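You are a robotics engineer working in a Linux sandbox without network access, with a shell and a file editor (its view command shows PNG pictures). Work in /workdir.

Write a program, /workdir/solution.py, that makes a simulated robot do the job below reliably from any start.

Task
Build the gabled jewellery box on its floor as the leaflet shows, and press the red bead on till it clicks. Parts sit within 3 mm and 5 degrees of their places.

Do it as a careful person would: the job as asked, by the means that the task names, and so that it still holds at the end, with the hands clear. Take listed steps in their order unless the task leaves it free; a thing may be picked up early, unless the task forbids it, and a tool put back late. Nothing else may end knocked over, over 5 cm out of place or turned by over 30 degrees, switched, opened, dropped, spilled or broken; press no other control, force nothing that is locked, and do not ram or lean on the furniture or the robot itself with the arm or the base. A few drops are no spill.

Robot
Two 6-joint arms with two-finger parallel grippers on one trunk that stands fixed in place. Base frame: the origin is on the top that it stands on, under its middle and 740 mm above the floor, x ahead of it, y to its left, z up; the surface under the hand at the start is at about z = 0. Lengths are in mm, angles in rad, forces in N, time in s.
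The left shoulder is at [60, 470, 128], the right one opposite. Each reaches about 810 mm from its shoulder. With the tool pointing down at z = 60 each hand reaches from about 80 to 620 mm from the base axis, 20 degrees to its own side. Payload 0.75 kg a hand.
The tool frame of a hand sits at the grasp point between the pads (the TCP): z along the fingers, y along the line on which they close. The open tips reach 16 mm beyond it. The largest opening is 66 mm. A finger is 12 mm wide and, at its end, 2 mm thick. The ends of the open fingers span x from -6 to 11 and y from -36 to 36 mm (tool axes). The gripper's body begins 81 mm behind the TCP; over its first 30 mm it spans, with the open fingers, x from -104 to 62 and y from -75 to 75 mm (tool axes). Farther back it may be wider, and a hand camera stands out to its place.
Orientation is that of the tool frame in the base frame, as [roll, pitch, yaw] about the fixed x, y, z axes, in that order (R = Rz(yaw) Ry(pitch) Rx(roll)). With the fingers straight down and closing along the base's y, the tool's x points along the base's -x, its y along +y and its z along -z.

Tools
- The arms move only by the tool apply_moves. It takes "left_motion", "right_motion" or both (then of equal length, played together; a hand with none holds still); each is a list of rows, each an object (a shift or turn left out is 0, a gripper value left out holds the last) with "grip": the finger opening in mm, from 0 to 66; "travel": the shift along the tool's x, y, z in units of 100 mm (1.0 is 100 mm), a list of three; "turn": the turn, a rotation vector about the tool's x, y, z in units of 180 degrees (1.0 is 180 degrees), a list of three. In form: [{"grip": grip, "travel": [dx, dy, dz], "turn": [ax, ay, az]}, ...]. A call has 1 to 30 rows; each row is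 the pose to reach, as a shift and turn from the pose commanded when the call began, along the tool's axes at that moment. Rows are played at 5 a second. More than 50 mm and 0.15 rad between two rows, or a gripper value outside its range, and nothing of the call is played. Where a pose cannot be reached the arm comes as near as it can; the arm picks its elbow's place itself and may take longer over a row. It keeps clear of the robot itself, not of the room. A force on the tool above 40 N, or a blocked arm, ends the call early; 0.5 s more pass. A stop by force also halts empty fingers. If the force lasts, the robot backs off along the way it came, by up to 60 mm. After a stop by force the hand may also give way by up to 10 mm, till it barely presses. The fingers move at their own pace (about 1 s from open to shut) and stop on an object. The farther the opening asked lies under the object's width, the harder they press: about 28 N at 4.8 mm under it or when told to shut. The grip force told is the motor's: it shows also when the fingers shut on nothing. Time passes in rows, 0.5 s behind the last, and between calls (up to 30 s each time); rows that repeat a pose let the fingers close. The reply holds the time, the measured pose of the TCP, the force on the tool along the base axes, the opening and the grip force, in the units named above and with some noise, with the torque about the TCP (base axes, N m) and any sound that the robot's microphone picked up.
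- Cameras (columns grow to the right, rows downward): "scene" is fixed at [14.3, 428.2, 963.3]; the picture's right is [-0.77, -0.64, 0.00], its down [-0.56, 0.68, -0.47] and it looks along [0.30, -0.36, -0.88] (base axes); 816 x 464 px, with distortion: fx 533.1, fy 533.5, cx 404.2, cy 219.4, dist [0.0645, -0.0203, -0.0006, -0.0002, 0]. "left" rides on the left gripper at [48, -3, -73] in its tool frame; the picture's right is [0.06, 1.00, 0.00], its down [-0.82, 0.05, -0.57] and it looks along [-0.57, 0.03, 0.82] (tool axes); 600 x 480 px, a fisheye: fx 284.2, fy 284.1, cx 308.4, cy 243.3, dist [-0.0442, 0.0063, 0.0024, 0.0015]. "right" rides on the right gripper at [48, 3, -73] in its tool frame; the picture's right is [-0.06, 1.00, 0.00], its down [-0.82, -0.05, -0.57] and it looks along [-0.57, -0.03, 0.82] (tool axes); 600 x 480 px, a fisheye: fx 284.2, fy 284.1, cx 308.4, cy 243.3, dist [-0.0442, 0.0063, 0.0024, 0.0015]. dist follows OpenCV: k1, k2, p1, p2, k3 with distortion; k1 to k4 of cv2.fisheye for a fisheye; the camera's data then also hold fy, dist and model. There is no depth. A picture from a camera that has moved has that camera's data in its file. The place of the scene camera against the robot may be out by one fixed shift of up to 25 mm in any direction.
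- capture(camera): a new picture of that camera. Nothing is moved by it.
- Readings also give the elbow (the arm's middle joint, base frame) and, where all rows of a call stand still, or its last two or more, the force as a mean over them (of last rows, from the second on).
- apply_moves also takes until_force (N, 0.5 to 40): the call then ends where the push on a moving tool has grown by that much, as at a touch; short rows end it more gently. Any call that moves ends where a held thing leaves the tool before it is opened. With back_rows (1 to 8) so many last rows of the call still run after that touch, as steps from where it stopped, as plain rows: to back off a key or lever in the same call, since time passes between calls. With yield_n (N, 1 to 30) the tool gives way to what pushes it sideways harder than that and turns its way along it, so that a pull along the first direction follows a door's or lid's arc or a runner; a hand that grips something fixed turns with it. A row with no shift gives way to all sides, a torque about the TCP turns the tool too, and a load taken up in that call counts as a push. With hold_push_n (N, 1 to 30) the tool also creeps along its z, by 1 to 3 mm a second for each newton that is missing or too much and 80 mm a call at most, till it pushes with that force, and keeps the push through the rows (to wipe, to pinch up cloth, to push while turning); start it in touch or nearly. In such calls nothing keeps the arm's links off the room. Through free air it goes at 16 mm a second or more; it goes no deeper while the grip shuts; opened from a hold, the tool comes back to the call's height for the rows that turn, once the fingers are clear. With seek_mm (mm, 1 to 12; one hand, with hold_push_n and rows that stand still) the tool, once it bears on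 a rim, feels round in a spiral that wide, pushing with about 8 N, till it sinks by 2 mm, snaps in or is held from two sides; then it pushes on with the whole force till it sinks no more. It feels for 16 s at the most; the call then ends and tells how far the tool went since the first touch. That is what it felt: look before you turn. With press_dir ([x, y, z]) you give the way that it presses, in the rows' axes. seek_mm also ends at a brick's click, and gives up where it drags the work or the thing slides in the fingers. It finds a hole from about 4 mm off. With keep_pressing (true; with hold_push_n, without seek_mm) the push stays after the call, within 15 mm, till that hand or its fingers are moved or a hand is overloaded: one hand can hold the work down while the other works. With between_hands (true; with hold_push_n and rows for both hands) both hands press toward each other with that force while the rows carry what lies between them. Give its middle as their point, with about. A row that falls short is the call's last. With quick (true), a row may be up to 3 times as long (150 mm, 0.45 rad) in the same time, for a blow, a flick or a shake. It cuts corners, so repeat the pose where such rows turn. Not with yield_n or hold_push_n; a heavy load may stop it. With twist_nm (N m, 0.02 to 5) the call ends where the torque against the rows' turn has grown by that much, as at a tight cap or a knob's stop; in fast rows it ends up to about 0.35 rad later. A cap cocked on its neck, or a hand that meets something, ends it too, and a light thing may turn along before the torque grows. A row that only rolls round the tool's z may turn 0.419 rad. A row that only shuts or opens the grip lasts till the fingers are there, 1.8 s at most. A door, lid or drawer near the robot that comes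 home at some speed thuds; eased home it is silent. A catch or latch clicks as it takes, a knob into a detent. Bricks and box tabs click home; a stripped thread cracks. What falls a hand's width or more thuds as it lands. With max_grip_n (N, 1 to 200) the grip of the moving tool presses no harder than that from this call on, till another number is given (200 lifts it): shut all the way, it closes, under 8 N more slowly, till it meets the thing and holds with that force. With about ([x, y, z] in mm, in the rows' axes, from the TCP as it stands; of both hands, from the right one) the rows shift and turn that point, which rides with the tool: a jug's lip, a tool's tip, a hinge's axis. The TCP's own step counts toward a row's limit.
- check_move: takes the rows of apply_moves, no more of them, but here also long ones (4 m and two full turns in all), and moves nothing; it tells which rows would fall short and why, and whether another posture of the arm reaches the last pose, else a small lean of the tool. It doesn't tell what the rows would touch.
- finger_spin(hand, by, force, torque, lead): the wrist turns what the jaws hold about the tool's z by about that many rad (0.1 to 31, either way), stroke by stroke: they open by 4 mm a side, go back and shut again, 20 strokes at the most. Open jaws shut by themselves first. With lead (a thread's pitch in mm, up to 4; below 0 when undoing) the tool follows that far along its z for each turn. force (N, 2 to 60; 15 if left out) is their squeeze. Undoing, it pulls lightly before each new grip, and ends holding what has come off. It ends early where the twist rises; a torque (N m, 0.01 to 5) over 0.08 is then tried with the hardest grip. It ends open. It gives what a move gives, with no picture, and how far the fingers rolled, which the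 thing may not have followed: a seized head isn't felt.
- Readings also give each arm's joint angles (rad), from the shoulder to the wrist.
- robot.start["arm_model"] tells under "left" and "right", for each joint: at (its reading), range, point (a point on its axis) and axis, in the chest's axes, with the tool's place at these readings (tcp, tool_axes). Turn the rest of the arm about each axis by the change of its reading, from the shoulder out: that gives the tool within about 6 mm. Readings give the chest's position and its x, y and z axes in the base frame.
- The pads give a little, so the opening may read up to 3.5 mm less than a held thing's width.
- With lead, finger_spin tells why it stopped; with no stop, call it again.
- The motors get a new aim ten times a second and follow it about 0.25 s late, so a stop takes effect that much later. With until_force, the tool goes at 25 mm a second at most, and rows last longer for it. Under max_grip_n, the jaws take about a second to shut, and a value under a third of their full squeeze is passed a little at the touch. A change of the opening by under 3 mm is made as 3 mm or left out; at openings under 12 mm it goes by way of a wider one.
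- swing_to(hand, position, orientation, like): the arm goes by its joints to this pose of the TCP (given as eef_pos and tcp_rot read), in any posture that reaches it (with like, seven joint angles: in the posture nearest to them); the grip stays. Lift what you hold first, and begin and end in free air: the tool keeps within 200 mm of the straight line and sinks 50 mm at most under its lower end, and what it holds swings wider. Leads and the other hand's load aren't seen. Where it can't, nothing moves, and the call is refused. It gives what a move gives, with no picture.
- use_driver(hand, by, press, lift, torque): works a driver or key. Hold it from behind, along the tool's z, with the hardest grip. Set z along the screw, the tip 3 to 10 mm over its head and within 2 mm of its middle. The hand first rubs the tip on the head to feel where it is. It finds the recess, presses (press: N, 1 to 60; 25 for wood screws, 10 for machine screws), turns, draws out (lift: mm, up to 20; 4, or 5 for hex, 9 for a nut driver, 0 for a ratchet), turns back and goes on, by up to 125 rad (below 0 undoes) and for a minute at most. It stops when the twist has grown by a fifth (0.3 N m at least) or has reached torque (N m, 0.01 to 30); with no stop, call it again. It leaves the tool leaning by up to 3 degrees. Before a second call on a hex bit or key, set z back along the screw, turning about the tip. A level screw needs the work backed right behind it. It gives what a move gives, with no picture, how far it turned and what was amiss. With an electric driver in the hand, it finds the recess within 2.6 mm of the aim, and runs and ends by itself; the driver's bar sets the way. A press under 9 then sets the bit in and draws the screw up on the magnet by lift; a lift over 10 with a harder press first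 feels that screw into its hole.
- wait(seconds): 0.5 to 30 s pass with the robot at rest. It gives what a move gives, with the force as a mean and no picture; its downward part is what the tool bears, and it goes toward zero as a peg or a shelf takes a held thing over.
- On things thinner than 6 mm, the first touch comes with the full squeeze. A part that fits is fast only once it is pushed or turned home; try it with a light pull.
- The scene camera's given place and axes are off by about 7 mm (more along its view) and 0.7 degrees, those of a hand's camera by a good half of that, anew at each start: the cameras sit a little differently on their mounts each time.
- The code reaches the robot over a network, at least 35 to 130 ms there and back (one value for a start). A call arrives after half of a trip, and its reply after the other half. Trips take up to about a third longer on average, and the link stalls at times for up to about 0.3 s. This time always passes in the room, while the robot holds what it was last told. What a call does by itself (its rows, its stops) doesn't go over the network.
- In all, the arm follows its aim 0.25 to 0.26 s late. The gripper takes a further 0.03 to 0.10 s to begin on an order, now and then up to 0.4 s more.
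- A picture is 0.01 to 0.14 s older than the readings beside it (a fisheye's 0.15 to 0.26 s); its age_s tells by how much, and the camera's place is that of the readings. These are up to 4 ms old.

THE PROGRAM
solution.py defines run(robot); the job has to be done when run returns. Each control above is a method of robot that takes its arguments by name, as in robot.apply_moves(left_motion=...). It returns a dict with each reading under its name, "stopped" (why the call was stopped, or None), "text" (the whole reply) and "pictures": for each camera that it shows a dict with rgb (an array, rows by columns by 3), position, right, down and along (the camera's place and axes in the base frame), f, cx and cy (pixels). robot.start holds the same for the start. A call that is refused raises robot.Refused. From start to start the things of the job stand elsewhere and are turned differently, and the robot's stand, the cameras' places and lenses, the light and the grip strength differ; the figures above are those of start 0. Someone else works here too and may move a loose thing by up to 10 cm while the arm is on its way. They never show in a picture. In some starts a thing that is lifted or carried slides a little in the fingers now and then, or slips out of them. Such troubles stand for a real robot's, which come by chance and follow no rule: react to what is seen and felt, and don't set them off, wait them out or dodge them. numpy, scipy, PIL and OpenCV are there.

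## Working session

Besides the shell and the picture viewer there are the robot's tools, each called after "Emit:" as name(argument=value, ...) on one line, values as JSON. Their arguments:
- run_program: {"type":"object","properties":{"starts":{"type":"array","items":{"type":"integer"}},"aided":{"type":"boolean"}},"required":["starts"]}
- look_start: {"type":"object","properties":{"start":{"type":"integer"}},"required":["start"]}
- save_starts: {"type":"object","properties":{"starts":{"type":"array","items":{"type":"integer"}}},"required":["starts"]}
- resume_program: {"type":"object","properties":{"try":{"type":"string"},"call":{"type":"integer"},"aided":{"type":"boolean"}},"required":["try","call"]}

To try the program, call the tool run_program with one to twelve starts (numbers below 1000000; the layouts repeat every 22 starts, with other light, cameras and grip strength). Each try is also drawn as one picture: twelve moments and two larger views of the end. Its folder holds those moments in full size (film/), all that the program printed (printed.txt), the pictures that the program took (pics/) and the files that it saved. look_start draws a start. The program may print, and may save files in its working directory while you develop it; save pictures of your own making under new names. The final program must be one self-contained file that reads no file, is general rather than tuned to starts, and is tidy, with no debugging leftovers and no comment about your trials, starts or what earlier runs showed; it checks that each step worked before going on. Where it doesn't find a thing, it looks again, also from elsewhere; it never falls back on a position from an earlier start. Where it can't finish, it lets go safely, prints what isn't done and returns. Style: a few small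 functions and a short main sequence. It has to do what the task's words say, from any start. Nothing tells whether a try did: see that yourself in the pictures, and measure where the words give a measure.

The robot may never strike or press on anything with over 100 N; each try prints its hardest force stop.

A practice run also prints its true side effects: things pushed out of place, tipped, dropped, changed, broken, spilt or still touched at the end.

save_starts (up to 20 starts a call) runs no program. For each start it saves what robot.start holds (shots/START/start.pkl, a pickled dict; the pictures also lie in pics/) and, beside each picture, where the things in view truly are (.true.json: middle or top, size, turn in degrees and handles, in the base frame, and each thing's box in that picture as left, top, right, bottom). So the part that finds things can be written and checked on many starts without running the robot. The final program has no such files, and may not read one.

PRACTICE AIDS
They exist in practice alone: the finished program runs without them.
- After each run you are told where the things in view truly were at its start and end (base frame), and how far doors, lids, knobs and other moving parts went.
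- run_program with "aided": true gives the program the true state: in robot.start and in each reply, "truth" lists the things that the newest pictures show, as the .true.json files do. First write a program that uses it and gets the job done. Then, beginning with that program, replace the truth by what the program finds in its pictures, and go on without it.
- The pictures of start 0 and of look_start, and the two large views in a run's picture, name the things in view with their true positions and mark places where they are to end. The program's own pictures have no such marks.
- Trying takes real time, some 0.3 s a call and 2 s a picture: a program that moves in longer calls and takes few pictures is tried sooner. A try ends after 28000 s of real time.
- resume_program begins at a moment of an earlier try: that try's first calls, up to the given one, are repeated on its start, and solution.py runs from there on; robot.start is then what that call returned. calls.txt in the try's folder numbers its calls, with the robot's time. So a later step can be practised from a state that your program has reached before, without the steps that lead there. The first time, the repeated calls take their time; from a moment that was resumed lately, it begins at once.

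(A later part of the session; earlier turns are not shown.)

```bash
cd /workdir && cat src/00*.py src/10_geom.py src/20_kit.py 2>/dev/null
```

```text
"""Builds the gabled jewellery box and presses its bead on.

The world frame is that of the kit: its origin lies on the table under the middle of the box's floor.
Each arm calibrates itself against the kit, and each part is measured in the fingers by both hand
cameras before it is put in. Lengths are in mm, angles in rad unless they are named degrees.
"""
import contextlib
import functools
import itertools

import cv2
import numpy as np
from numpy.linalg import inv, norm
from scipy.optimize import least_squares
from scipy.spatial import ConvexHull, cKDTree
from scipy.spatial.transform import Rotation

X, Y, Z = np.eye(3)
SIGNS = (-1, 1)
RANDOM = np.random.default_rng(0)


# ---------------------------------------------------------------- poses

def pose(R=np.eye(3), p=(0., 0., 0.)):
    R, p = np.asarray(R), np.asarray(p)
    T = np.zeros(np.broadcast_shapes(R.shape[:-2], p.shape[:-1]) + (4, 4))
    T[..., :3, :3], T[..., :3, 3], T[..., 3, 3] = R, p, 1
    return T


def shifted(T, d):
    return pose(p=d) @ T


def spin(vector):
    vector = np.array(vector, float)
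    return Rotation.from_rotvec(vector.reshape(-1, 3)).as_matrix().reshape(vector.shape + (3,))


def turn(axis, degrees):
    angle, cross = np.radians(degrees)[..., None, None], np.cross(np.eye(3), axis)
    return np.eye(3) + np.sin(angle) * cross + (1 - np.cos(angle)) * (cross @ cross)


def twist(x):
    """The pose for a shift and a rotation vector."""
    x = np.asarray(x, float)
    return pose(spin(x[..., 3:]), x[..., :3])


def untwist(T):
    vector = Rotation.from_matrix(T[..., :3, :3].reshape(-1, 3, 3)).as_rotvec()
    return np.concatenate([T[..., :3, 3], vector.reshape(T.shape[:-2] + (3,))], -1)


def apply(T, points):
    return points @ np.swapaxes(T[..., :3, :3], -1, -2) + T[..., None, :3, 3]


def unit(v):
    return v / (norm(v, axis=-1, keepdims=True) + 1e-12)


def thinned(points, spacing):
    return points[np.unique((points / spacing).round(), axis=0, return_index=True)[1]]


def gap_between(A, B):
    """Distance and angle in degrees between two poses."""
    x = untwist(inv(A) @ B)
    return norm(x[..., :3], axis=-1), np.degrees(norm(x[..., 3:], axis=-1))


def between(A, B, shares):
    """Poses along the straight way from A to B."""
    x = np.multiply.outer(shares, untwist(inv(A) @ B))
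    return A @ twist(x)


def pointing(azimuth, tilt):
    """A tool's axes, tilted from straight down toward an azimuth, with its camera underneath (degrees)."""
    return turn(Z, azimuth) @ turn(Y, -np.asarray(tilt)) @ np.diag([-1., 1., -1.])


# ---------------------------------------------------------------- shapes

MATERIALS = {'table': [(170, 172, 170), (170, 172, 170)], 'blue': [(84, 100, 114), (50, 42, 34)],
             'brown': [(138, 90, 60), (48, 25, 14)], 'pale': [(215, 188, 145), (118, 86, 52)],
             'red': [(165, 66, 56), (88, 30, 27)], 'dark': [(28, 22, 19), (10, 7, 6)],
             'felt': [(52, 13, 12), (40, 10, 9)], 'pine': [(170, 142, 112), (76, 62, 46)],
             'band': [(195, 135, 100), (108, 56, 31)], 'paper': [(170, 172, 170), (170, 172, 170)],
             'ignored': [(35, 35, 33), (35, 35, 33)]}
KIND = {name: i for i, name in enumerate(MATERIALS)}
TOP_COLOURS, SIDE_COLOURS = np.swapaxes(np.array(list(MATERIALS.values()), float), 0, 1)


def shade(kind, normal):
    """The colour that a material shows on a face with this normal."""
    up = np.clip(normal[..., 2:], 0, 1)
    return up * TOP_COLOURS[kind] + (1 - up) * SIDE_COLOURS[kind]


def block(*spans):
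    """Corners of a block; a single number stands for a span from minus to plus that much."""
    return np.array(list(itertools.product(*[(-a, a) if np.isscalar(a) else a for a in spans])), float)


def lathe(*rings, sides=16):
    a = np.arange(sides) * 2 * np.pi / sides
    return np.vstack([np.c_[r * np.cos(a), r * np.sin(a), np.full(sides, z)] for r, z in rings])


def join(*corners):
    return np.vstack(corners)


class Shape:
    """A union of convex solids, each given as (material, corners)."""

    def __init__(self, solids, spacing=2.5):
        self.corners = np.vstack([corners for _, corners in solids])
        self.low, self.high = self.corners.min(0), self.corners.max(0)
        planes, kinds, edges, self.first, done = [], [], [], [], 0
        for material, corners in solids:
            faces = ConvexHull(corners).equations
            faces = faces[np.unique(faces.round(4) + 0., axis=0, return_index=True)[1]]
            on = np.abs(corners @ faces[:, :3].T + faces[:, 3]) < 1e-3
            for i, j in itertools.combinations(range(len(corners)), 2):
                shared = np.flatnonzero(on[i] & on[j])
                if len(shared) == 2:
                    edges.append((done + i, done + j, *(len(planes) + shared)))
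            self.first.append(len(planes))
            done += len(corners)
            kinds += [KIND[material]] * len(faces)
            planes += list(faces)
        self.planes, self.kinds, self.edges = np.array(planes), np.array(kinds), np.array(edges)
        self.solid = np.searchsorted(self.first, np.arange(len(planes)), 'right') - 1
        self.points, self.faces = self.skin(solids, spacing)

    def skin(self, solids, spacing):
        """Points spread evenly over the outer surface, and the faces that they lie on."""
        points, faces = [], []
        for f, plane in enumerate(self.planes):
            corners = solids[self.solid[f]][1]
            rim = corners[np.abs(corners @ plane[:3] + plane[3]) < 1e-3]
            centre = rim.mean(0)
            axes = np.linalg.svd(rim - centre)[2][:2]
            flat = (rim - centre) @ axes.T
            steps = [np.linspace(a + 0.2, b - 0.2, int((b - a) / spacing) + 2) for a, b in zip(flat.min(0), flat.max(0))]
            grid = np.stack(np.meshgrid(*steps), -1).reshape(-1, 2) @ axes + centre
            own = self.planes[self.solid == self.solid[f]]
            grid = grid[(grid @ own[:, :3].T + own[:, 3]).max(1) < 0.01]
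            grid = grid[self.depth(grid + 0.05 * plane[:3]) < 0]
            points.append(grid)
            faces += [f] * len(grid)
        return np.vstack(points), np.array(faces)

    def depth(self, points):
        """How deep points lie inside; negative outside."""
        heights = self.planes[:, :3] @ points.T + self.planes[:, 3:]
        return -np.maximum.reduceat(heights, self.first).min(0)

    def cast(self, origin, rays):
        """Distance and face at which rays from one point first meet the shape."""
        distance, face = np.full(len(rays), np.inf), np.zeros(len(rays), int)
        with np.errstate(divide='ignore', invalid='ignore'):
            a, b = (self.low - origin) / rays, (self.high - origin) / rays
            near = np.flatnonzero(np.maximum(np.minimum(a, b).max(1), 0) < np.maximum(a, b).min(1))
            if len(near):
                slope = self.planes[:, :3] @ rays[near].T
                t = -(self.planes[:, :3] @ origin + self.planes[:, 3])[:, None] / slope
                entries = np.where(slope < 0, t, -np.inf)
                enter = np.maximum.reduceat(entries, self.first)
                leave = np.minimum.reduceat(np.where(slope >= 0, t, np.inf), self.first)
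                enter = np.where((enter < leave) & (enter > 0), enter, np.inf)
                distance[near] = enter.min(0)
                face[near] = np.where(self.solid[:, None] == enter.argmin(0), entries, -np.inf).argmax(0)
        return distance, face


class Part:
    def __init__(self, kind, shape, T):
        self.kind, self.shape, self.T = kind, shape, T

    def points(self):
        return apply(self.T, self.shape.points)

    def middle(self):
        return apply(self.T, (self.shape.low + self.shape.high)[None] / 2)[0]


# ---------------------------------------------------------------- the kit

BOARD_TOP, FLOOR_TOP, FRAME_FOOT = 12., 28., 104.
BOARD_X, BOARD_Y = (-165, 135), (-420, 420)
CORNERS = [(i * 41., j * 80.) for j in SIGNS for i in (1, -1)]
HOLDERS = {'post': [(x, 382) for x in (-79, -21, 37, 95)],
           'long wall': [(-75, -205), (-133, -205)],
           'short wall': [(-75, -352), (-133, -352)],
           'gable': [(-5, -352), (70, -352)]}


def board_solids():
    solids = [('blue', block(BOARD_X, BOARD_Y, (0, BOARD_TOP))), ('brown', block(56, 95, (12, FLOOR_TOP)))]
    solids += [('dark', block(5, 5, (27, 28.02)) + [x, y, 0]) for x, y in CORNERS]
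    for s in SIGNS:
        solids += [('pine', block((s * 56.5, s * 65.5), 66.5, (12, 20))),
                   ('pine', block(39.4, (s * 95.5, s * 104.5), (12, 20)))]
    sizes = {'post': (11, 11), 'long wall': (8.8, 60), 'short wall': (8.8, 28.4), 'gable': (8.8, 21.4)}
    for kind, places in HOLDERS.items():
        solids += [('pine', block(*sizes[kind], (12, 23)) + [x, y, 0]) for x, y in places]
    return solids


def post_solids():
    """The origin lies under the shoulder; the grooves face -x and +y."""
    z = (0, 76)
    body = [block((-4, 8), (-8, 4), z), block((-8, -4), (-8, -3.25), z), block((3.25, 8), (4, 8), z),
            block((-8, -3.25), (3.25, 8), z)]
    return [('brown', corners) for corners in body] + [
        ('dark', block((-4.02, -3), 3.25, (0.1, 75.9))), ('dark', block(3.25, (3, 4.02), (0.1, 75.9))),
        ('pale', lathe((3, 76), (3, 82), (2, 83))),
        ('pale', join(block(4.4, 4.4, (-10, 0)), block(3.4, 3.4, (-11,))))]


def frame_solids():
    solids = [('brown', block(57, 95, (0, 8))), ('pale', block(8, 59, (8, 24)))]
    solids += [('dark', block(4, 4, (7, 8.02)) + [x, y, 0]) for x, y in CORNERS]
    for s in SIGNS:
        solids += [('brown', block((s * 57, s * 51.7), 95, (8, 14.6))),
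                   ('dark', block(16, (s * 59, s * 65), (7, 8.02))),
                   ('pale', block(12, (s * 65, s * 71), (8, 17)))]
        solids += [('brown', block((s * 51.7, s * 42), (e * 89, e * 95), (8, 14.6))) for e in SIGNS]
    return solids


def wall_solids(half):
    return [('pale', block(2.5, half, (0, 75)))] + [('band', block(2.52, half - 0.1, z)) for z in ((0.1, 5.5), (69.7, 74.9))]


def gable_solids():
    """The origin lies under the shoulder."""
    def plate(half, eave):
        return np.array([(s * half, y, z) for s in SIGNS for y, z in
                         [(43.5, 0), (43.5, eave), (3, 40.5 + eave), (-3, 40.5 + eave), (-43.5, eave), (-43.5, 0)]])
    return [('band', plate(2.5, 4.2)), ('pale', plate(2.52, 0.2)),
            ('pale', lathe((2.45, 44), (2.45, 57.3), (1.8, 58.3))), ('pale', block(2.5, 15, (-6.7, 0)))]


def panel_solids():
    """The eave, and the dormer's window, lie toward -x."""
    dormer = np.array([(x, y, z) for y in (-11, 11) for x, z in [(-17, 5), (22.7, 5), (2.9, 25)]])
    window = np.array([(x + d, y, x + 22.3) for x in (-12, -2) for y in (-6, 6) for d in (0, 1)])
    return [('red', block(31, 88, (0, 5))), ('pale', dormer), ('dark', window)]


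def insert_solids():
    solids = [('felt', block(36, 70, (0.1, 3))), ('brown', block(3.5, 66.7, (3, 52)))]
    for s in SIGNS:
        solids += [('pale', block((s * 37, s * 33.2), 70.5, (0, 26))),
                   ('pale', block(33.2, (s * 70.5, s * 66.7), (0, 26)))]
    return solids


def beam_solids():
    return [('brown', block(8.5, 88, (0, 10.6))), ('pale', lathe((2.5, 10.6), (2.5, 20), (1.8, 21)))] + [
        ('dark', block(3, 3, (9, 10.62)) + [0, s * 62, 0]) for s in SIGNS]


def bead_solids():
    return [('red', lathe((5.5, 0), (8, 4), (8, 12), (5.5, 16))), ('dark', lathe((3, -0.02), (3, 1)))]


SHAPES = {'board': Shape(board_solids(), 4), 'post': Shape(post_solids()), 'frame': Shape(frame_solids()),
          'long wall': Shape(wall_solids(75)), 'short wall': Shape(wall_solids(36)),
          'gable': Shape(gable_solids()), 'panel': Shape(panel_solids()), 'insert': Shape(insert_solids()),
          'beam': Shape(beam_solids()), 'bead': Shape(bead_solids(), 1.5),
          'leaflet': Shape([('paper', join(block((155, 280), (-230, 260), (0,)), block((263, 280), (-230, 260), (270,))))], 9)}
UNDERSIDES = {'post': [X, -X, Y, -Y], 'long wall': [X], 'short wall': [X], 'gable': [X], 'insert': [-Z, X, Y],
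              'frame': [-Z, Z], 'panel': [-Z, (0.58, 0, 0.81), (-0.51, 0, 0.86)], 'beam': [-Z, X, Z], 'bead': [-Z, X]}


def attitudes(kind):
    """Turns that leave a part lying steadily on a level top."""
    return [Rotation.align_vectors([-Z], [down])[0].as_matrix() for down in UNDERSIDES[kind]]


def at(x, y, z, degrees=0):
    return pose(turn(Z, degrees), (x, y, z))


def new_part(kind, T):
    return Part(kind, SHAPES[kind], T)


def ground(points):
    """Height of the table, the board or the floor under points."""
    x, y = points[..., 0], points[..., 1]
    on_board = (BOARD_X[0] < x) & (x < BOARD_X[1]) & (BOARD_Y[0] < y) & (y < BOARD_Y[1])
    return np.where((abs(x) < 56) & (abs(y) < 95), FLOOR_TOP, BOARD_TOP * on_board)


def standing_parts():
    """The board, the leaflet, and the parts that stand in the board's holders."""
    heights = {'post': 24, 'long wall': 12, 'short wall': 12, 'gable': 18.7}
    held = [new_part(kind, at(x, y, heights[kind])) for kind, places in HOLDERS.items() for x, y in places]
    return [new_part('board', pose()), new_part('leaflet', pose())] + held


# ---------------------------------------------------------------- the gripper

FINGER = Shape([('ignored', join(block((-3.5, 8), (0, 3), (16,)), block((-23, 33), (2.5, 28), (-58,)))),
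                ('ignored', block((-24, 33), (2.5, 36), (-85, -58)))], 4)
PALM = Shape([('ignored', block((-30, 32), 72, (-120, -81))), ('ignored', block((-104, -30), 26, (-135, -81))),
              ('ignored', block((32, 62), 11, (-100, -76))), ('ignored', block(32, 32, (-230, -120)))], 8)


def hand_parts(tool, gap):
    return [Part('robot', FINGER, tool @ pose(np.diag([1., s, 1.]), (0, s * gap / 2, 0))) for s in SIGNS] + [
        Part('robot', PALM, tool)]




# ---------------------------------------------------------------- the leaflet

SEATS = {'post': [(0, 0, 78)], 'frame': [(0, -62, 8), (0, 62, 8)], 'gable': [(0, 0, 58)], 'beam': [(0, 0, 21)]}
PLAY = {'post': (0.4, 0.4, 0.2, 0.003, 0.003, 0.03), 'frame': (1, 1, 0.3, 0.004, 0.004, 0.012),
        'gable': (0.8, 0.8, 0.3, 0.005, 0.02, 0.015), 'beam': (1.5, 1.5, 1, 0.01, 0.04, 0.02)}
FITS = {'post': (4, -11, 1, 6), 'long wall': (75, 0, 0.6, 0), 'short wall': (36, 0, 0.6, 0), 'insert': (70, 0, 0.9, 0),
        'frame': (80, 0, 0.9, 5), 'gable': (15, -6.7, 0.8, 6), 'panel': (88, 0, 1, 0), 'beam': (62, 0, 0.7, 5),
        'bead': (3, 0, 0.8, 5)}


class Step:
    """One part's place. It enters from depth above it, between or onto the parts of the supporting steps."""

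    def __init__(self, kind, T, depth, supports=(), turns=(0, 180)):
        self.kind, self.depth, self.supports, self.part, self.seat = kind, depth, supports, None, None
        self.goals = np.array([T @ at(0, 0, 0, degrees) for degrees in turns])
        half, level, self.slack, self.stir = FITS[kind]
        self.foot = np.array([(0, s * half, level) for s in SIGNS])

    def props(self):
        """The supporting parts, each with its pose at rest and the spread of that pose."""
        return {step.part: (step.seat, PLAY[step.kind]) for step in self.supports}

    def misses(self, part, T):
        """The ways from the two ends of a part's foot to where they lie in pose T."""
        return apply(T, self.foot) - apply(part.T, self.foot)

    def offset(self):
        """The level shift and turn by which the supports' seats lie off their places."""
        if not self.supports:
            return pose()
        seats = [(np.array(SEATS[step.kind], float), step) for step in self.supports]
        wanted = np.vstack([apply(step.nearest_goal(), points) for points, step in seats]) @ [1, 1j, 0]
        found = np.vstack([apply(step.part.T, points) for points, step in seats]) @ [1, 1j, 0]
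        angle = np.angle(np.vdot(wanted - wanted.mean(), found - found.mean()))
        shift = found.mean() - wanted.mean() * np.exp(1j * angle)
        return at(shift.real, shift.imag, 0, np.degrees(angle))

    def nearest_goal(self):
        return self.goals[gap_between(self.part.T, self.goals)[1].argmin()]


def instructions():
    posts = [Step('post', at(x, y, FLOOR_TOP, degrees), 11, turns=[0])
             for (x, y), degrees in zip(CORNERS, (0, -90, 90, 180))]
    walls = [Step('long wall', at(x, 0, FLOOR_TOP), 76, posts[k::2]) for k, x in enumerate((41, -41))]
    walls += [Step('short wall', at(0, y, FLOOR_TOP, 90), 76, posts[k:k + 2]) for k, y in ((2, 80), (0, -80))]
    insert = Step('insert', at(0, 0, FLOOR_TOP), 83, posts)
    frame = Step('frame', at(0, 0, FRAME_FOOT), 8, posts)
    gables = [Step('gable', at(0, y, FRAME_FOOT + 8, 90), 17, [frame]) for y in (62, -62)]
    slope = pose(turn(Y, -45), (-25.3, 0, FRAME_FOOT + 29.9))
    panels = [Step('panel', at(0, 0, 0, degrees) @ slope, 8, [frame], [0]) for degrees in (180, 0)]
    beam = Step('beam', at(0, 0, FRAME_FOOT + 55.4), 10, gables)
    bead = Step('bead', at(0, 0, FRAME_FOOT + 66), 11, [beam], range(0, 360, 30))
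    return posts + walls + [insert, frame] + gables + panels + [beam, bead]
```

```bash
cd /workdir && cat src/30_vision.py
```

```text
# ---------------------------------------------------------------- pictures

def features(rgb):
    """Two hues and a damped brightness, on a log scale."""
    r, g, b = np.moveaxis(np.log(np.asarray(rgb, np.float32) + 10), -1, 0)
    return np.stack([r - b, 2 * g - r - b, 0.1 * (r + g + b)], -1)


def picture_pose(picture):
    axes = np.array([picture['right'], picture['down'], picture['along']]).T
    return pose(Rotation.from_matrix(axes).as_matrix(), picture['position'])


class View:
    """A fisheye picture, the camera's pose with its spread (mm, rad), and the hands that are in the way."""

    def __init__(self, picture, T, spread, hands):
        self.rgb = picture['rgb'].astype(np.float32)
        self.focus = np.array([picture['f'], picture['fy']])
        self.centre = np.array([picture['cx'], picture['cy']])
        self.lens = np.r_[picture['dist'][::-1], 1]
        self.T, self.expected, self.spread, self.hands = T, T, np.repeat(spread, 3), hands
        self.size = np.array(self.rgb.shape[1::-1])

    def project(self, points):
        """Pixels of points in the camera's frame."""
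        r = norm(points[..., :2], axis=-1, keepdims=True) + 1e-9
        angle = np.arctan2(r, points[..., 2:])
        return self.centre + self.focus * points[..., :2] / r * angle * np.polyval(self.lens, np.minimum(angle ** 2, 2))

    def rays(self, pixels):
        """Directions in the world of the rays through pixels."""
        flat = (pixels - self.centre) / self.focus
        angle = r = norm(flat, axis=-1, keepdims=True) + 1e-9
        for _ in range(5):
            angle = r / np.polyval(self.lens, angle ** 2)
        return np.concatenate([flat / r * np.sin(angle), np.cos(angle)], -1) @ self.T[:3, :3].T

    def pixels(self, points):
        return self.project((points - self.T[:3, 3]) @ self.T[:3, :3])

    def shows(self, pixels):
        inside = ((pixels > 5) & (pixels < self.size - 6)).all(-1)
        return inside & (norm(pixels - self.size / 2, axis=-1) < 288)

    def trace(self, parts, pixels):
        return trace(parts + self.hands, self.T[:3, 3], self.rays(pixels))


def trace(parts, origin, rays):
    """Distance, material and normal of what rays meet; the table if no part."""
    distance = origin[2] / np.maximum(-rays[:, 2], 0.02)
    kind, normal = np.zeros(len(rays), int), np.tile(Z, (len(rays), 1))
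    for part in parts:
        R = part.T[:3, :3]
        reach, face = part.shape.cast((origin - part.T[:3, 3]) @ R, rays @ R)
        hit = reach < distance
        distance[hit], kind[hit] = reach[hit], part.shape.kinds[face[hit]]
        normal[hit] = part.shape.planes[face[hit], :3] @ R.T
    return distance, kind, normal


def surface(parts, spots):
    """Height and material of what lies uppermost at some spots."""
    above = 1e5 * Z
    distance, kind, _ = trace(parts, above, unit(spots * [1, 1, 0] - above))
    return above[2] + distance * unit(spots * [1, 1, 0] - above)[:, 2], kind


# ---------------------------------------------------------------- fitting edges

def outline_points(view, part, spacing):
    """Points along a part's silhouette and creases, in its frame, with their edges' directions."""
    shape, eye = part.shape, (inv(part.T) @ view.T)[:3, 3]
    front = shape.planes[:, :3] @ eye + shape.planes[:, 3] > 0
    one, other = shape.edges[:, 2], shape.edges[:, 3]
    sharp = (shape.planes[one, :3] * shape.planes[other, :3]).sum(1) < 0.8
    edges = shape.edges[(front[one] ^ front[other]) | (front[one] & front[other] & sharp)]
    a, b = shape.corners[edges[:, 0]], shape.corners[edges[:, 1]]
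    angle = norm(unit(a - eye) - unit(b - eye), axis=1)
    counts = np.clip(np.round(angle * view.focus[0] / spacing), 1, 60).astype(int)
    edge = np.repeat(np.arange(len(edges)), counts)
    share = (np.arange(len(edge)) - (np.cumsum(counts) - counts)[edge] + 0.5) / counts[edge]
    return a[edge] + share[:, None] * (b - a)[edge], unit(b - a)[edge]


def expected_edges(view, parts, used, free):
    """Where the model foretells a visible step in colour, and the colours on its two sides."""
    found = [outline_points(view, part, 3 if part in free else 6) for part in used]
    owner = np.repeat(np.arange(len(used)), [len(points) for points, _ in found])
    local = np.vstack([points for points, _ in found])
    world = np.vstack([apply(part.T, points) for part, (points, _) in zip(used, found)])
    along = np.vstack([ways @ part.T[:3, :3].T for part, (_, ways) in zip(used, found)])
    pixel = view.pixels(world)
    seen = view.shows(pixel)
    owner, local, world, along, pixel = owner[seen], local[seen], world[seen], along[seen], pixel[seen]
    across = unit(view.pixels(world + 0.05 * along) - pixel)[:, ::-1] * [-1, 1]
    distance, kind, normal = view.trace(parts, np.vstack([pixel + k * across for k in (-0.05, 0.05, -2, 2)]))
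    colour = features(shade(kind, normal)).reshape(4, -1, 3)
    good = np.abs(distance.reshape(4, -1)[:2].min(0) - norm(world - view.T[:3, 3], axis=1)) < 1
    good &= norm(colour[1] - colour[0], axis=1) > 0.12
    good &= (np.abs(colour[:2] - colour[2:]).sum(2) < 0.07).all(0)
    good &= kind.reshape(4, -1).max(0) < np.where(owner < len(used) - len(free), KIND['paper'], KIND['ignored'])
    edges = dict(owner=owner, local=local, pixel=pixel, across=across, before=colour[0], after=colour[1])
    return {name: values[good] for name, values in edges.items()}


def find_edges(view, edges, reach):
    """Searches across each foretold edge for its step in colour; adds the pixel found and a weight."""
    half, across = 6, edges['across']
    offsets = np.arange(-reach - 3, reach + 3.01, 0.5)
    profile = 0
    for k in (-2, 0, 2):
        where = (edges['pixel'] + k * across[:, ::-1] * [1, -1])[:, None] + offsets[:, None] * across[:, None]
        profile = profile + cv2.remap(view.rgb, where.astype(np.float32), None, cv2.INTER_LINEAR) / 3
    total = np.concatenate([0 * profile[:, :1], np.cumsum(profile, 1)], 1)
    c = np.arange(half, len(offsets) - half)
    before = (total[:, c - 1] - total[:, c - half]) / (half - 1)
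    after = (total[:, c + half + 1] - total[:, c + 2]) / (half - 1)
    seen_before, seen_after = features(before), features(after)
    step = (edges['after'] - edges['before'])[:, None]
    strength = ((seen_after - seen_before) * step).sum(2) / (step * step).sum(2)
    miss = (seen_before - edges['before'][:, None]) ** 2 + (seen_after - edges['after'][:, None]) ** 2
    score = np.clip(strength, 0, 1.5) * np.exp(-miss @ [4, 4, 2] - 0.3 * (offsets[c] / reach) ** 2)
    rows, best = np.arange(len(score)), score.argmax(1)
    slope = ((profile[:, 2:] - profile[:, :-2]) * (after - before)[rows, best][:, None]).sum(2)
    place = offsets[c][best]
    for _ in range(3):
        weight = np.maximum(slope, 0) ** 2 * np.exp(-0.3 * (offsets[1:-1] - place[:, None]) ** 2) + 1e-9
        place = weight @ offsets[1:-1] / weight.sum(1)
    edges['found'] = edges['pixel'] + place[:, None] * across
    edges['weight'] = np.clip((score[rows, best] - 0.1) / 0.3, 0, 1)


def edge_errors(view, edges, used, frames):
    """Pixel errors of the edges, and their slopes against the camera's pose and each free part's."""
    poses = np.array([part.T for part in used])[edges['owner']]
    world = np.einsum('nij,nj->ni', poses[:, :3, :3], edges['local']) + poses[:, :3, 3]
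    seen = apply(inv(view.T), world)
    pixel = view.project(seen)
    pull = np.stack([((view.project(seen + 0.01 * e) - pixel) * edges['across']).sum(1) * 100 for e in (X, Y, Z)], 1)
    slopes = [-np.c_[pull, np.cross(seen, pull)]]
    for part, frame in frames.items():
        own = pull @ view.T[:3, :3].T @ frame[:3, :3] * (edges['owner'] == used.index(part))[:, None]
        slopes.append(np.c_[own, np.cross(apply(inv(frame), world), own)])
    return ((pixel - edges['found']) * edges['across']).sum(1), np.hstack(slopes)


def fit(views, parts, free=None, reaches=(8, 5, 3), trusted=None):
    """Fits the cameras' poses, and those of the free parts, to the edges in the views.

    free maps a part to a frame and its spread along and about that frame's axes. Gives, for each free part,
    the share of its edges that were found where the fit puts them.
    """
    free = free or {}
    used = [part for part in (trusted or parts) if part not in free] + list(free)
    starts = {part: inv(frame) @ part.T for part, (frame, _) in free.items()}
    prior = np.concatenate([view.spread for view in views] + [spread for _, spread in free.values()]) ** -2.
    x = np.zeros((len(views) + len(free), 6))
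    x[:len(views)] = [untwist(inv(view.expected) @ view.T) for view in views]
    frames = {part: frame for part, (frame, _) in free.items()}
    for reach in reaches:
        for view in views:
            view.edges = expected_edges(view, parts, used, free)
            if len(view.edges['owner']):
                find_edges(view, view.edges, reach)
        for k in range(6):
            normal, pull = np.diag(prior), prior * x.ravel()
            for i, view in enumerate(views):
                view.information, view.edges['good'] = np.zeros((6, 6)), np.zeros(0, bool)
                if len(view.edges['owner']):
                    error, slopes = edge_errors(view, view.edges, used, frames)
                    weight = 0.5 * view.edges['weight'] / (1 + (error / max(0.8, reach / 2 * 0.75 ** k)) ** 2) ** 2
                    own = np.r_[6 * i:6 * i + 6, 6 * len(views):x.size]
                    normal[np.ix_(own, own)] += (slopes.T * weight) @ slopes
                    pull[own] += slopes.T @ (weight * error)
                    still = weight * (view.edges['owner'] < len(used) - len(free))
                    view.information = (slopes[:, :6].T * still) @ slopes[:, :6]
                    view.edges['good'] = (np.abs(error) < 1.2) & (view.edges['weight'] > 0.25)
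            x -= np.linalg.solve(normal, pull).reshape(-1, 6)
            for view, row in zip(views, x):
                view.T = view.expected @ twist(row)
            for part, row in zip(free, x[len(views):]):
                frames[part] = free[part][0] @ twist(row)
                part.T = frames[part] @ starts[part]
    for view in views:
        view.match = view.edges['good'].sum() / (len(view.edges['good']) + 20)
    owner, good = (np.concatenate([view.edges[name] for view in views]) for name in ('owner', 'good'))
    return [good[owner == used.index(part)].sum() / ((owner == used.index(part)).sum() + 5) for part in free]


def locate_camera(view, parts, tries):
    """Fits a camera whose pose is known only roughly, from ever farther guesses till the edges agree."""
    guess, best = view.T, (0, view.T)
    for k in range(tries):
        x = RANDOM.standard_normal(6) * [25, 15, 5, 0.03, 0.03, 0.03] * min(k, 1 + k / 15)
        view.T = pose(spin(x[3:]) @ guess[:3, :3], guess[:3, 3] + x[:3])
        fit([view], parts, reaches=(30, 20, 12, 8, 5))
        best = max(best, (view.match, view.T), key=lambda tried: tried[0])
        if view.match > 0.62:
            break
    view.T = best[1]
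    fit([view], parts, reaches=(5, 3))


# ---------------------------------------------------------------- searching by colour

def likeness(seen, expected):
    miss = (seen - expected) / np.float32([0.24, 0.16, 0.17])
    return np.log(np.exp(-0.5 * (miss * miss).sum(-1)) + 0.03)


class Evidence:
    """How much better a supposed surface explains the views' pixels than the known parts do."""

    STEP = 2

    def __init__(self, views, parts):
        self.views, self.parts, self.maps = views, list(parts), []
        for view in views:
            small = cv2.resize(view.rgb, None, fx=1 / self.STEP, fy=1 / self.STEP, interpolation=cv2.INTER_AREA)
            pixels = (np.indices(small.shape[:2]).reshape(2, -1)[::-1].T + 0.5) * self.STEP - 0.5
            distance, kind, normal = view.trace(parts, pixels)
            seen = features(small).reshape(-1, 3)
            known = np.where(kind >= KIND['paper'], np.nan, likeness(seen, features(shade(kind, normal))))
            self.maps.append((seen, view.rays(pixels), distance, known))

    def add(self, part):
        self.parts.append(part)
        for view, (seen, rays, distance, known) in zip(self.views, self.maps):
            reach, kind, normal = trace([part], view.T[:3, 3], rays)
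            hit = reach < distance
            distance[hit], known[hit] = reach[hit], likeness(seen[hit], features(shade(kind[hit], normal[hit])))

    def weigh(self, points, kinds, normals):
        """The gain for each of some surface points, as a mean over the views that would show it."""
        total, weight, expected = 0, 0.3, features(shade(kinds, normals))
        for view, (seen, _, distance, known) in zip(self.views, self.maps):
            pixel, back = view.pixels(points), view.T[:3, 3] - points
            cell = np.clip(pixel + 0.5, 0, view.size - 1).astype(int) // self.STEP @ [1, view.size[0] // self.STEP]
            reach, gain = norm(back, axis=-1), likeness(seen[cell], expected) - known[cell]
            size = np.maximum((back * normals).sum(-1), 0) / reach * np.minimum(250 / reach, 1)
            size = size * (view.shows(pixel) & (reach < distance[cell] + 6) & np.isfinite(gain))
            total, weight = total + np.nan_to_num(gain) * size, weight + size
        return total / weight

    def score(self, shape, poses, count):
        some = np.linspace(0, len(shape.points) - 1, count).astype(int)
        faces = shape.faces[some]
        normals = shape.planes[faces, :3] @ np.swapaxes(poses[:, :3, :3], 1, 2)
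        return self.weigh(apply(poses, shape.points[some]), shape.kinds[faces], normals).mean(1)

    def climb(self, shape, frame, T, spread, rounds=8, tries=100):
        """The best pose near T by a random search that narrows; the spread is along and about a frame's axes."""
        best, spread, own = np.zeros(6), np.array(spread, float), inv(frame) @ T
        for _ in range(rounds):
            x = best + spread * RANDOM.standard_normal((tries, 6))
            x[0] = best
            top = x[np.argsort(-self.score(shape, frame @ twist(x) @ own, 200))[:tries // 10]]
            best, spread = top[0], 0.5 * spread + 0.5 * top.std(0)
        return frame @ twist(best) @ own

    def spots(self, shape, count=260):
        """Places on the table that show a shape's main material, thinned out evenly."""
        spots = np.mgrid[-340:200:6, -480:480:6, 0:1].reshape(3, -1).T.astype(float)
        height, kind = surface(self.parts, spots)
        spots = (spots + np.outer(height, Z))[(height < 30) & (kind != KIND['felt']) & (kind != KIND['pale'])]
        main = np.bincount(shape.kinds[shape.faces]).argmax()
        gain = self.weigh(spots + 7 * Z, main, Z)
        spots, spacing = spots[gain >= min(0.5, np.sort(gain)[-10])], 6
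        while len(thinned(spots, spacing)) > count:
            spacing *= 1.1
        return thinned(spots, spacing)

    def guesses(self, shape, attitudes):
        """The likeliest poses of a shape that lies somewhere on the table in one of these attitudes."""
        spots, centred, found = self.spots(shape), pose(p=-(shape.low + shape.high) / 2), []
        for attitude, count in zip(attitudes, (3, 2, 2, 2)):
            lying = pose(turn(Z, np.arange(0, 360, 15)) @ attitude) @ centred
            poses = (pose(p=spots - apply(lying[0], shape.corners)[:, 2].min() * Z)[:, None] @ lying).reshape(-1, 4, 4)
            scores = self.score(shape, poses, 40)
            for _ in range(count):
                best = poses[scores.argmax()]
                found.append(best)
                away, turned = gap_between(best @ inv(centred), poses @ inv(centred))
                scores[(away < 20) & (turned < 50)] = -np.inf
        return found


def own_frame(part):
    return pose(p=part.middle())


def best_views(views, part, parts, count=5):
    """The views that show most of a part."""
    points = part.points()[::len(part.shape.points) // 60]

    def worth(view):
        pixel, reach = view.pixels(points), norm(points - view.T[:3, 3], axis=1)
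        return ((view.shows(pixel) & (view.trace(parts, pixel)[0] > reach - 8)) / reach).sum()
    return sorted(views, key=worth)[-count:]


def plausibility(part, parts):
    """1 for a part that stands upright on something; less if it is overturned, 0 if it is buried or floats."""
    points = part.points()
    buried, gap = (ground(points) - points[:, 2]).max(), (points[:, 2] - surface(parts, points)[0]).min()
    return np.clip((5 - buried) / 2.5, 0, 1) * np.clip((8 - gap) / 4, 0, 1) * (1 if part.T[2, 2] > 0.9 else 0.85)


def search(kind, evidence):
    """Looks for a loose part of this kind; gives the best find and its share of matching edges."""
    def refined(T):
        part = new_part(kind, T)
        quality, = fit(best_views(evidence.views, part, evidence.parts), evidence.parts + [part],
                       {part: (own_frame(part), (5, 5, 5, 0.15, 0.15, 0.15))}, (8, 5, 3))
        worth = min(quality, 0.7) * plausibility(part, evidence.parts)
        return worth * evidence.score(part.shape, part.T[None], 3000)[0], quality, part

    shape = SHAPES[kind]
    finds = [refined(evidence.climb(shape, own_frame(new_part(kind, T)), T, (8, 8, 4, 0.1, 0.1, 0.1)))
             for T in evidence.guesses(shape, attitudes(kind))]
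    finds.append(refined(max(finds, key=lambda find: find[0])[2].T @ at(0, 0, 0, 180)))
    score, quality, part = max(finds, key=lambda find: find[0])
    return part, quality if score > 0.05 else 0
```

```bash
cd /workdir && cat src/40_arm.py src/50_plan.py
```

```text
# ---------------------------------------------------------------- the arms

UPPER_ARM, FOREARM, HAND, BEND = 305.85, 300., 199.7, 0.196
LOWEST = np.array([-2.9, -1.7, 0.1, -2.9, 0.05, -2.9])
HIGHEST = np.array([2.9, 1.17, 3.0, 2.9, 2.1, 2.9])
RUN_UP = np.array([(-2, 4, 14), (-5, 11, 22), (-5, 11, 22), (-3, 6, 14), (-1, 1.5, 6), (0, 0, 0)])
SLEEVE = lathe(*[(38, z) for z in range(-30, 340, 20)], sides=10)
CALIBRATION_SPREAD = np.array([80, 80, 6, 0.03, 0.03, 0.2] + [0.05] * 6 + [4, 4, 4, 0.008, 0.008, 0.008])


def chain(q):
    """Elbow, wrist and tool pose, seen from the shoulder."""
    angle = np.moveaxis(np.degrees(q), -1, 0)
    waist = turn(Z, angle[0])
    forearm = waist @ turn(Y, angle[1] + angle[2])
    R = forearm @ turn(Z, angle[3]) @ turn(Y, angle[4]) @ turn(Z, angle[5])
    elbow = (waist @ turn(Y, angle[1] + np.degrees(BEND)))[..., 2] * UPPER_ARM
    wrist = elbow + forearm[..., 2] * FOREARM
    return elbow, wrist, pose(R, wrist + R[..., 2] * HAND)


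def solve_chain(T):
    """Joint angles for tool poses seen from the shoulder."""
    wrist = T[..., :3, 3] - HAND * T[..., :3, 2]
    span = norm(wrist, axis=-1)
    fold = np.arccos(np.clip((span ** 2 - UPPER_ARM ** 2 - FOREARM ** 2) / (2 * UPPER_ARM * FOREARM), -1, 1))
    lean = np.arccos(wrist[..., 2] / span) - np.arctan2(FOREARM * np.sin(fold), UPPER_ARM + FOREARM * np.cos(fold))
    waist = np.arctan2(wrist[..., 1], wrist[..., 0])
    W = np.swapaxes(turn(Z, np.degrees(waist)) @ turn(Y, np.degrees(lean + fold)), -1, -2) @ T[..., :3, :3]
    return np.stack([waist, lean - BEND, fold + BEND, np.arctan2(W[..., 1, 2], W[..., 0, 2]),
                     np.arccos(np.clip(W[..., 2, 2], -1, 1)), np.arctan2(W[..., 2, 1], -W[..., 2, 0])], -1)


def sag_and_friction(q):
    """How far the motors' aim has to lie beyond q for the arm's weight, and to make a joint move."""
    elbow, wrist, tool = chain(q)
    load = norm((elbow + wrist + 0.5 * tool[:3, 3])[:2]) / 1000
    return np.radians([(0, -1.4 * load, -0.6, 0, -0.1, 0), (0.3, 0.15 + 0.7 * load, 0.5, 0.2, 0.2, 0.2)])


def droop(q, heading):
    sag, friction = sag_and_friction(q)
    return sag + friction * heading


class Trouble(Exception):
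    """A part of the work did not go as planned."""


class Arm:
    """One arm. Its readings differ from the truth by a calibration that it learns from its own pictures."""

    def __init__(self, robot, side):
        self.robot, self.side, self.sign = robot, side, 1 if side == 'left' else -1
        self.shoulder = pose(p=(60, 470 * self.sign, 128))
        self.mirror = np.array([-self.sign, 1, 1, -self.sign, 1, -self.sign])
        self.heading = np.zeros(6)
        self.read(robot.start)
        self.aim = self.q
        self.mount = inv(self.shoulder @ chain(self.q)[2]) @ picture_pose(robot.start['pictures'][side])
        self.errors, self.sightings = np.zeros(18), []
        self.load = self.grasp = None

    def read(self, reply):
        R = Rotation.from_euler('xyz', reply[self.side + '_tcp_rot']).as_matrix()
        self.q = solve_chain(inv(self.shoulder) @ pose(R, reply[self.side + '_eef_pos']))
        self.gap, self.force = reply[self.side + '_finger_gap'], np.array(reply[self.side + '_wrist_force'])
        return reply

    def moved(self, reply, aim):
        """Takes note of a motion's reply; a call that is cut short leaves the aim where the tool is."""
        self.read(reply)
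        self.aim = aim
        if reply['stopped'] or 'out of reach' in reply['text']:
            self.aim, self.heading = self.q, np.zeros(6)
            raise Trouble(reply['stopped'] or f'the {self.side} arm fell short')
        return reply

    def root(self, errors=None):
        return pose(p=(-350, 70, 0)) @ self.shoulder @ twist((self.errors if errors is None else errors)[:6])

    def tool(self, q=None, errors=None):
        errors = self.errors if errors is None else errors
        return self.root(errors) @ chain((self.q if q is None else q) + errors[6:12])[2]

    def camera(self, q=None, errors=None):
        errors = self.errors if errors is None else errors
        return self.tool(q, errors) @ self.mount @ twist(errors[12:])

    def joints(self, T):
        return solve_chain(inv(self.root()) @ T) - self.errors[6:12]

    def learn(self, view):
        """Refits the calibration with the camera's pose that a view has given."""
        variance = inv(view.information + np.diag([1e-3] * 3 + [10] * 3)) + np.diag([0.15] * 3 + [3e-6] * 3)
        self.sightings.append((view.q, inv(view.T), np.linalg.cholesky(inv(variance)).T))
        q, seen, weights = (np.array(column) for column in zip(*self.sightings))

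        def misfit(errors):
            miss = np.einsum('nij,nj->ni', weights, untwist(seen @ self.camera(q, errors)))
            miss /= (1 + (miss * miss).sum(1, keepdims=True) / 20) ** 0.25
            return np.r_[miss.ravel(), errors / CALIBRATION_SPREAD]
        self.errors = least_squares(misfit, self.errors, x_scale=CALIBRATION_SPREAD, max_nfev=8).x

    def strain(self, q):
        """0 for an easy posture, growing toward full stretch, the joints' ends and a straight wrist; inf beyond."""
        span = (UPPER_ARM + FOREARM) * np.cos((q[..., 2] + min(self.errors[8], 0) - BEND) / 2)
        room = np.minimum(q - LOWEST, HIGHEST - q).min(-1)
        shares = np.stack([(span - 540) / 58, 1 - room / 0.25, (0.65 - q[..., 4]) / 0.4])
        return np.where(shares.max(0) < 1, (np.maximum(shares, 0) ** 2).sum(0), np.inf)

    def postures(self, T, rise=0):
        """The joint angles for tool poses, and the strain of moving between them and poses higher by rise."""
        q, raised = self.joints(T), self.joints(shifted(T, rise * Z))
        return q, np.where(np.abs(raised - q).max(-1) < 1, np.maximum(self.strain(q), self.strain(raised)), np.inf)

    def swing(self, q):
        """Goes straight through joint space to q, in halves where the whole way is refused."""
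        heading = np.clip(self.heading + (q - self.q) / 0.01, -1, 1)
        aim = q + droop(q, heading)
        T = self.shoulder @ chain(aim)[2]
        try:
            reply = self.robot.swing_to(hand=self.side, position=T[:3, 3].tolist(),
                                        orientation=Rotation.from_matrix(T[:3, :3]).as_euler('xyz').tolist(),
                                        like=np.insert(aim * self.mirror, 2, 0).tolist())
        except self.robot.Refused as refusal:
            if np.abs(q - self.q).max() < 0.3:
                raise Trouble(f'the {self.side} arm cannot swing on: {refusal}') from None
            self.swing((self.q + q) / 2)
            return self.swing(q)
        self.heading = heading
        self.moved(reply, aim)

    def play(self, aims, **options):
        """Leads the motors' aim through these joint angles in one call."""
        for last, aim in zip([self.aim, *aims], aims):
            self.heading = np.clip(self.heading + (aim - last) / sag_and_friction(aim)[1], -1, 1)
        steps = untwist(inv(chain(self.aim)[2]) @ chain(np.array(aims))[2])
        rows = [{'travel': (x[:3] / 100).tolist(), 'turn': (x[3:] / np.pi).tolist()} for x in steps]
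        return self.moved(self.robot.apply_moves(**{self.side + '_motion': rows}, **options), aims[-1])

    def slide(self, T, step=15, **options):
        """Goes along a straight line to T, allowing for sag and friction."""
        start, last, heading = self.tool(), self.q, self.heading
        distance, angle = gap_between(start, T)
        count = int(min(max(distance / step, angle / 4) + 1, 30))
        bias, aims = self.aim - last - droop(last, heading), []
        for q in self.joints(between(start, T, np.arange(1, count + 1) / count)):
            heading = np.clip(heading + (q - last) / 0.003, -1, 1)
            aims.append(q + droop(q, heading) + bias)
            last = q
        return self.play(aims, **options)

    def aim_for(self, T):
        """The motors' aim for a pose nearby, if sag and friction stay as they are."""
        return self.aim + self.joints(T) - self.q

    def aim_along(self, way):
        """The motors' aim that shifts the tool, and does not turn it."""
        shift = chain(self.joints(shifted(self.tool(), way)))[2] - chain(self.q)[2]
        return solve_chain(shifted(chain(self.aim)[2], shift[..., :3, 3]))

    def outward(self):
        return unit((self.tool() - self.root())[:3, 3] * [1, 1, 0])

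    def glide(self, aim, offsets, **options):
        """Goes through offsets from an aim, which are given outward from the shoulder, across, and up."""
        T = chain(aim)[2]
        out = unit(T[:3, 3] * [1, 1, 0])
        return self.play(solve_chain(shifted(T, offsets @ np.array([out, np.cross(Z, out), Z]))), **options)

    def come_down(self, aim):
        """Backs off, up and aside, and comes in to an aim, so that the joints' friction acts alike each time."""
        self.glide(aim, RUN_UP)

    def sink(self, way):
        self.play(self.aim_along(np.outer((0.3, 0.6, 0.85, 1), way)))

    def stir(self, way, radius):
        """Goes round in a spiral about an aim that is shifted by way; a part that has caught on a rim slips in."""
        radii, angles = radius * np.r_[np.linspace(0.4, 1, 9), np.linspace(1, 0, 17)], np.arange(26) * np.pi / 3
        self.glide(self.aim_along(way), np.c_[radii * np.sin(angles), radii * np.cos(angles), 0 * radii])

    def grip(self, opening):
        self.read(self.robot.apply_moves(**{self.side + '_motion': [{'grip': float(opening)}]}))

    def rest(self, seconds=0.5):
        self.heading = 0.85 * self.heading
        return self.read(self.robot.wait(seconds=seconds))

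    def look(self, other, spread=(1, 0.004)):
        picture = self.robot.capture(camera=self.side)['pictures'][self.side]
        view = View(picture, self.camera(), spread, self.hand() + other.hand())
        view.q, view.arm = self.q, self
        return view

    def hand(self):
        return hand_parts(self.tool(), self.gap)

    def forearm(self, q):
        """Points on a sleeve round the forearm."""
        elbow, wrist, _ = chain(q + self.errors[6:12])
        axis = unit(wrist - elbow)
        side = unit(np.cross(axis, Z))
        return apply(self.root() @ pose(np.c_[side, np.cross(axis, side), axis], elbow), SLEEVE)
# ---------------------------------------------------------------- keeping clear

TRUNK = lathe(*[(50, z) for z in range(0, 700, 15)])
PEDESTAL = lathe(*[(110, z) for z in (0, 25)], *[(75, z) for z in range(40, 190, 15)], sides=32)


@functools.cache
def hand_points(gap):
    """Points on a hand, the denser the nearer to the fingertips."""
    points = np.vstack([part.points() for part in hand_parts(pose(), gap)])
    return np.vstack([thinned(points, 13), points[points[:, 2] > -25]])


class Room:
    """All that one arm has to keep clear of: the parts, the trunk, and the other arm in some postures."""

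    def __init__(self, arm, parts, other=None, postures=()):
        robot = [apply(arm.root() @ inv(arm.shoulder), TRUNK)]
        for q in postures:
            robot += [other.forearm(q), apply(other.tool(q), hand_points(round(other.gap)))]
        self.arm, self.robot = arm, cKDTree(np.vstack(robot))
        self.own_base = cKDTree(apply(shifted(arm.root(), -128 * Z), PEDESTAL))
        self.things = cKDTree(np.vstack([part.points() for part in parts]), balanced_tree=False)

    def clearance(self, points, most=26):
        """Distance from points to the table and the things, or to a margin round the robot."""
        near = [tree.query(points, distance_upper_bound=most + margin)[0].min() - margin
                for tree, margin in ((self.things, 0), (self.robot, 25), (self.own_base, 10))]
        return min(*near, points[:, 2].min(), most)

    def clearance_at(self, q, load):
        """The clearance of the forearm and of load, which are points that ride with the tool."""
        return min(self.clearance(apply(self.arm.tool(q), load)), self.clearance(self.arm.forearm(q)))

    def passable(self, a, b, load, least):
        """Whether the swing from a to b stays clear; toward its ends it may come as near as they are."""
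        count = int(np.abs(b - a).max() / 0.04) + 2
        qs = np.linspace(a, b, count)
        way = norm(np.diff(self.arm.tool(qs)[:, :3, 3], axis=0), axis=1).cumsum()
        first, last = (self.clearance_at(q, load) for q in (a, b))
        need = np.minimum(least, np.minimum(first + 0.15 * way, last + 0.15 * (way[-1] - way)) - 2)
        return all(self.clearance_at(qs[k + 1], load) > need[k] for k in RANDOM.permutation(count - 2))

    def route(self, goal, load):
        """Postures to swing through in order to get to goal, or None."""
        start, back = self.arm.q, np.eye(6)[1]
        routes = [[goal]]
        for rise in (0.12, 0.25, 0.4, 0.6):
            a, b = start - rise * back, goal - rise * back
            routes += [[b, goal], [a, goal], [a, b, goal]]
        routes += [[start - 0.25 * back, (start + goal) / 2 + RANDOM.standard_normal(6) * 0.4 - 0.5 * back,
                    goal - 0.25 * back, goal] for _ in range(20)]
        for least in (25, 12):
            for route in routes:
                within = all(((LOWEST < q) & (q < HIGHEST)).all() for q in route[:-1])
                if within and all(self.passable(a, b, load, least) for a, b in zip([start] + route, route)):
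                    return route
        return None


# ---------------------------------------------------------------- choosing grasps

PAD = np.array([2., 0., 9.])
AROUND = [turn(Z, degrees) @ X for degrees in range(0, 180, 30)]
PINCHES = {'post': [((0, 0, z), axis, 16) for z in (52, 64) for axis in (X, Y)],
           'long wall': [((0, 0, 60), X, 5)], 'short wall': [((0, 0, 60), X, 5)], 'insert': [((0, 0, 42), X, 7)],
           'frame': [((0, 0, 19), X, 16)], 'gable': [((0, 0, 28), X, 5)], 'panel': [((3, 0, 16), Y, 22)],
           'beam': [((0, 0, 9), X, 17)] + [((0, 0, 20), axis, 5) for axis in AROUND],
           'bead': [((0, 0, 10), axis, 16) for axis in AROUND]}
LIFT, SLACK = 45., 12


@functools.cache
def grasps(kind):
    """Poses of the tool, in a part's frame, in which the pads pinch it and the hand clears it; and their widths."""
    found = []
    for (point, axis, width), s in itertools.product(PINCHES[kind], SIGNS):
        upright = np.c_[np.cross(s * axis, -Z), s * axis, -Z]
        found += [(T, width) for T in pose(upright @ turn(Y, np.arange(-120, 121, 5)), point) @ pose(p=-PAD)
                  if SHAPES[kind].depth(apply(T, hand_points(width + 3))).max() < -1]
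    return [np.array(column) for column in zip(*found)]


def awkwardness(T):
    """Grows as the hand's camera comes to lie above the fingers, where they hide what is under them."""
    return 2 * np.maximum(T[..., 2, 0], 0) + 0.5 * np.maximum(T[..., 2, 2] + 0.6, 0)


class Plan:
    """How one arm takes a part and where it puts it; the grasp is the tool's pose in the part's frame."""

    def __init__(self, arm, part, grasp, width, goal, cost):
        self.arm, self.part, self.grasp, self.width, self.goal, self.cost = arm, part, grasp, width, goal, cost


def tightness(room, T, q, rise, width):
    """Grows as the open hand comes near to something on its way down to T; inf if it is too near."""
    hand = hand_points(width + SLACK)
    tips, rest = hand[hand[:, 2] > -5], hand[hand[:, 2] <= -5]
    near = min(room.clearance(apply(T, rest), 14), room.clearance(apply(T, tips), 10) + 4)
    if near > 4.5:
        above = np.vstack([apply(shifted(T, height * Z), hand) for height in (12, 30, rise)])
        near = min(near, room.clearance(above, 14), room.clearance(room.arm.forearm(q)) - 10)
    return (max(14 - near, 0) / 8) ** 2 if near > 4.5 else np.inf


def direct_plan(rooms, part, goals, rise):
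    """The easiest plan that takes a part to one of some equivalent goals in one grasp, or None."""
    (held, widths), best, least = grasps(part.kind), None, np.inf
    starts, ends = part.T @ held, goals[:, None] @ held
    for room in rooms:
        (q_start, taking), (q_end, putting) = room.arm.postures(starts, LIFT), room.arm.postures(ends, rise)
        costs = taking + 0.1 * awkwardness(starts) + putting + awkwardness(ends) + 6 * (widths < widths.max())
        at_start = functools.cache(lambda k: tightness(room, starts[k], q_start[k], LIFT, widths[k]))
        for g, k in zip(*np.unravel_index(np.argsort(costs, None)[:300], costs.shape)):
            if costs[g, k] + 0.1 < least and costs[g, k] + at_start(k) + 0.1 < least:
                cost = costs[g, k] + at_start(k) + tightness(room, ends[g, k], q_end[g, k], rise, widths[k])
                if cost < least:
                    best, least = Plan(room.arm, part, held[k], widths[k], goals[g], cost), cost
    return best


def resting_places(part, room):
    """Poses in which a part would stand flat and free, on the board or on the table before it."""
    spots = np.mgrid[-230:101:25, -250:301:25].reshape(2, -1).T
    places = np.array([at(x, y, 0, degrees) for x, y in spots for degrees in range(0, 360, 30)])
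    levels = ground(apply(places, block(*zip(part.shape.low - 5, part.shape.high + 5))))
    places[:, 2, 3] = levels[:, 0] - part.shape.low[2]
    places = places[(np.ptp(levels, axis=1) == 0) & (levels[:, 0] <= BOARD_TOP)]
    near = room.things.query(apply(shifted(places, 12 * Z), thinned(part.shape.points, 14)), distance_upper_bound=11.5)
    return places[np.isinf(near[0]).all(1)]


def plan_by_way_of_table(rooms, part, goals, rise):
    """A plan that puts a part down where an arm can take it anew for its goal, or None."""
    held, places = grasps(part.kind)[0], resting_places(part, rooms[0])
    held = held[::len(held) // 40 + 1]
    ends = goals[:, None] @ held
    first, second = np.full((2, len(places)), np.inf)
    for arm in (room.arm for room in rooms):
        there = arm.postures(places[:, None] @ held, LIFT)[1] + 0.5 * awkwardness(places[:, None] @ held)
        first = np.minimum(first, (there + arm.postures(part.T @ held, LIFT)[1]).min(1))
        second = np.minimum(second, (there + (arm.postures(ends, rise)[1] + awkwardness(ends)).min(0)).min(1))
    found = []
    for k in np.argsort(first + second)[:60]:
        plan = first[k] + second[k] < np.inf and direct_plan(rooms, part, places[k][None], LIFT)
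        onward = plan and direct_plan(rooms, new_part(part.kind, places[k]), goals, rise)
        if onward:
            plan.cost += onward.cost + 3
            found.append(plan)
        if len(found) > 3:
            break
    return min(found, key=lambda plan: plan.cost, default=None)


# ---------------------------------------------------------------- choosing viewpoints

def viewpoints(arm, room, target, points, parts, beside=None):
    """Postures, best first, from which an arm's camera sees points near a target, and across the view beside."""
    azimuth, tilt, away = (a.ravel() for a in np.meshgrid(range(-180, 180, 10), range(5, 85, 10), (80, 120, 170, 240)))
    T = pose(pointing(azimuth, tilt), target) @ pose(p=-away[:, None] * Z)
    q, strain = arm.postures(T)
    eyes = (T @ arm.mount)[:, :3, 3]
    sight = unit(target - eyes)
    costs = 0.3 * strain + norm(target - eyes, axis=1) / 130 + 2 * (sight[:, 2] + 0.5) ** 2
    if beside is not None:
        costs += 1.5 * (sight @ unit(target - beside)) ** 2
    found = []
    for k in np.argsort(costs)[:np.isfinite(costs).sum()]:
        if len(found) < 25 and room.clearance_at(q[k], hand_points(66)) > 25:
            hidden = trace(parts, eyes[k], unit(points - eyes[k]))[0] < norm(points - eyes[k], axis=1) - 2
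            found.append((costs[k] + 3 * hidden.mean(), k))
    return [q[k] for _, k in sorted(found)]
```

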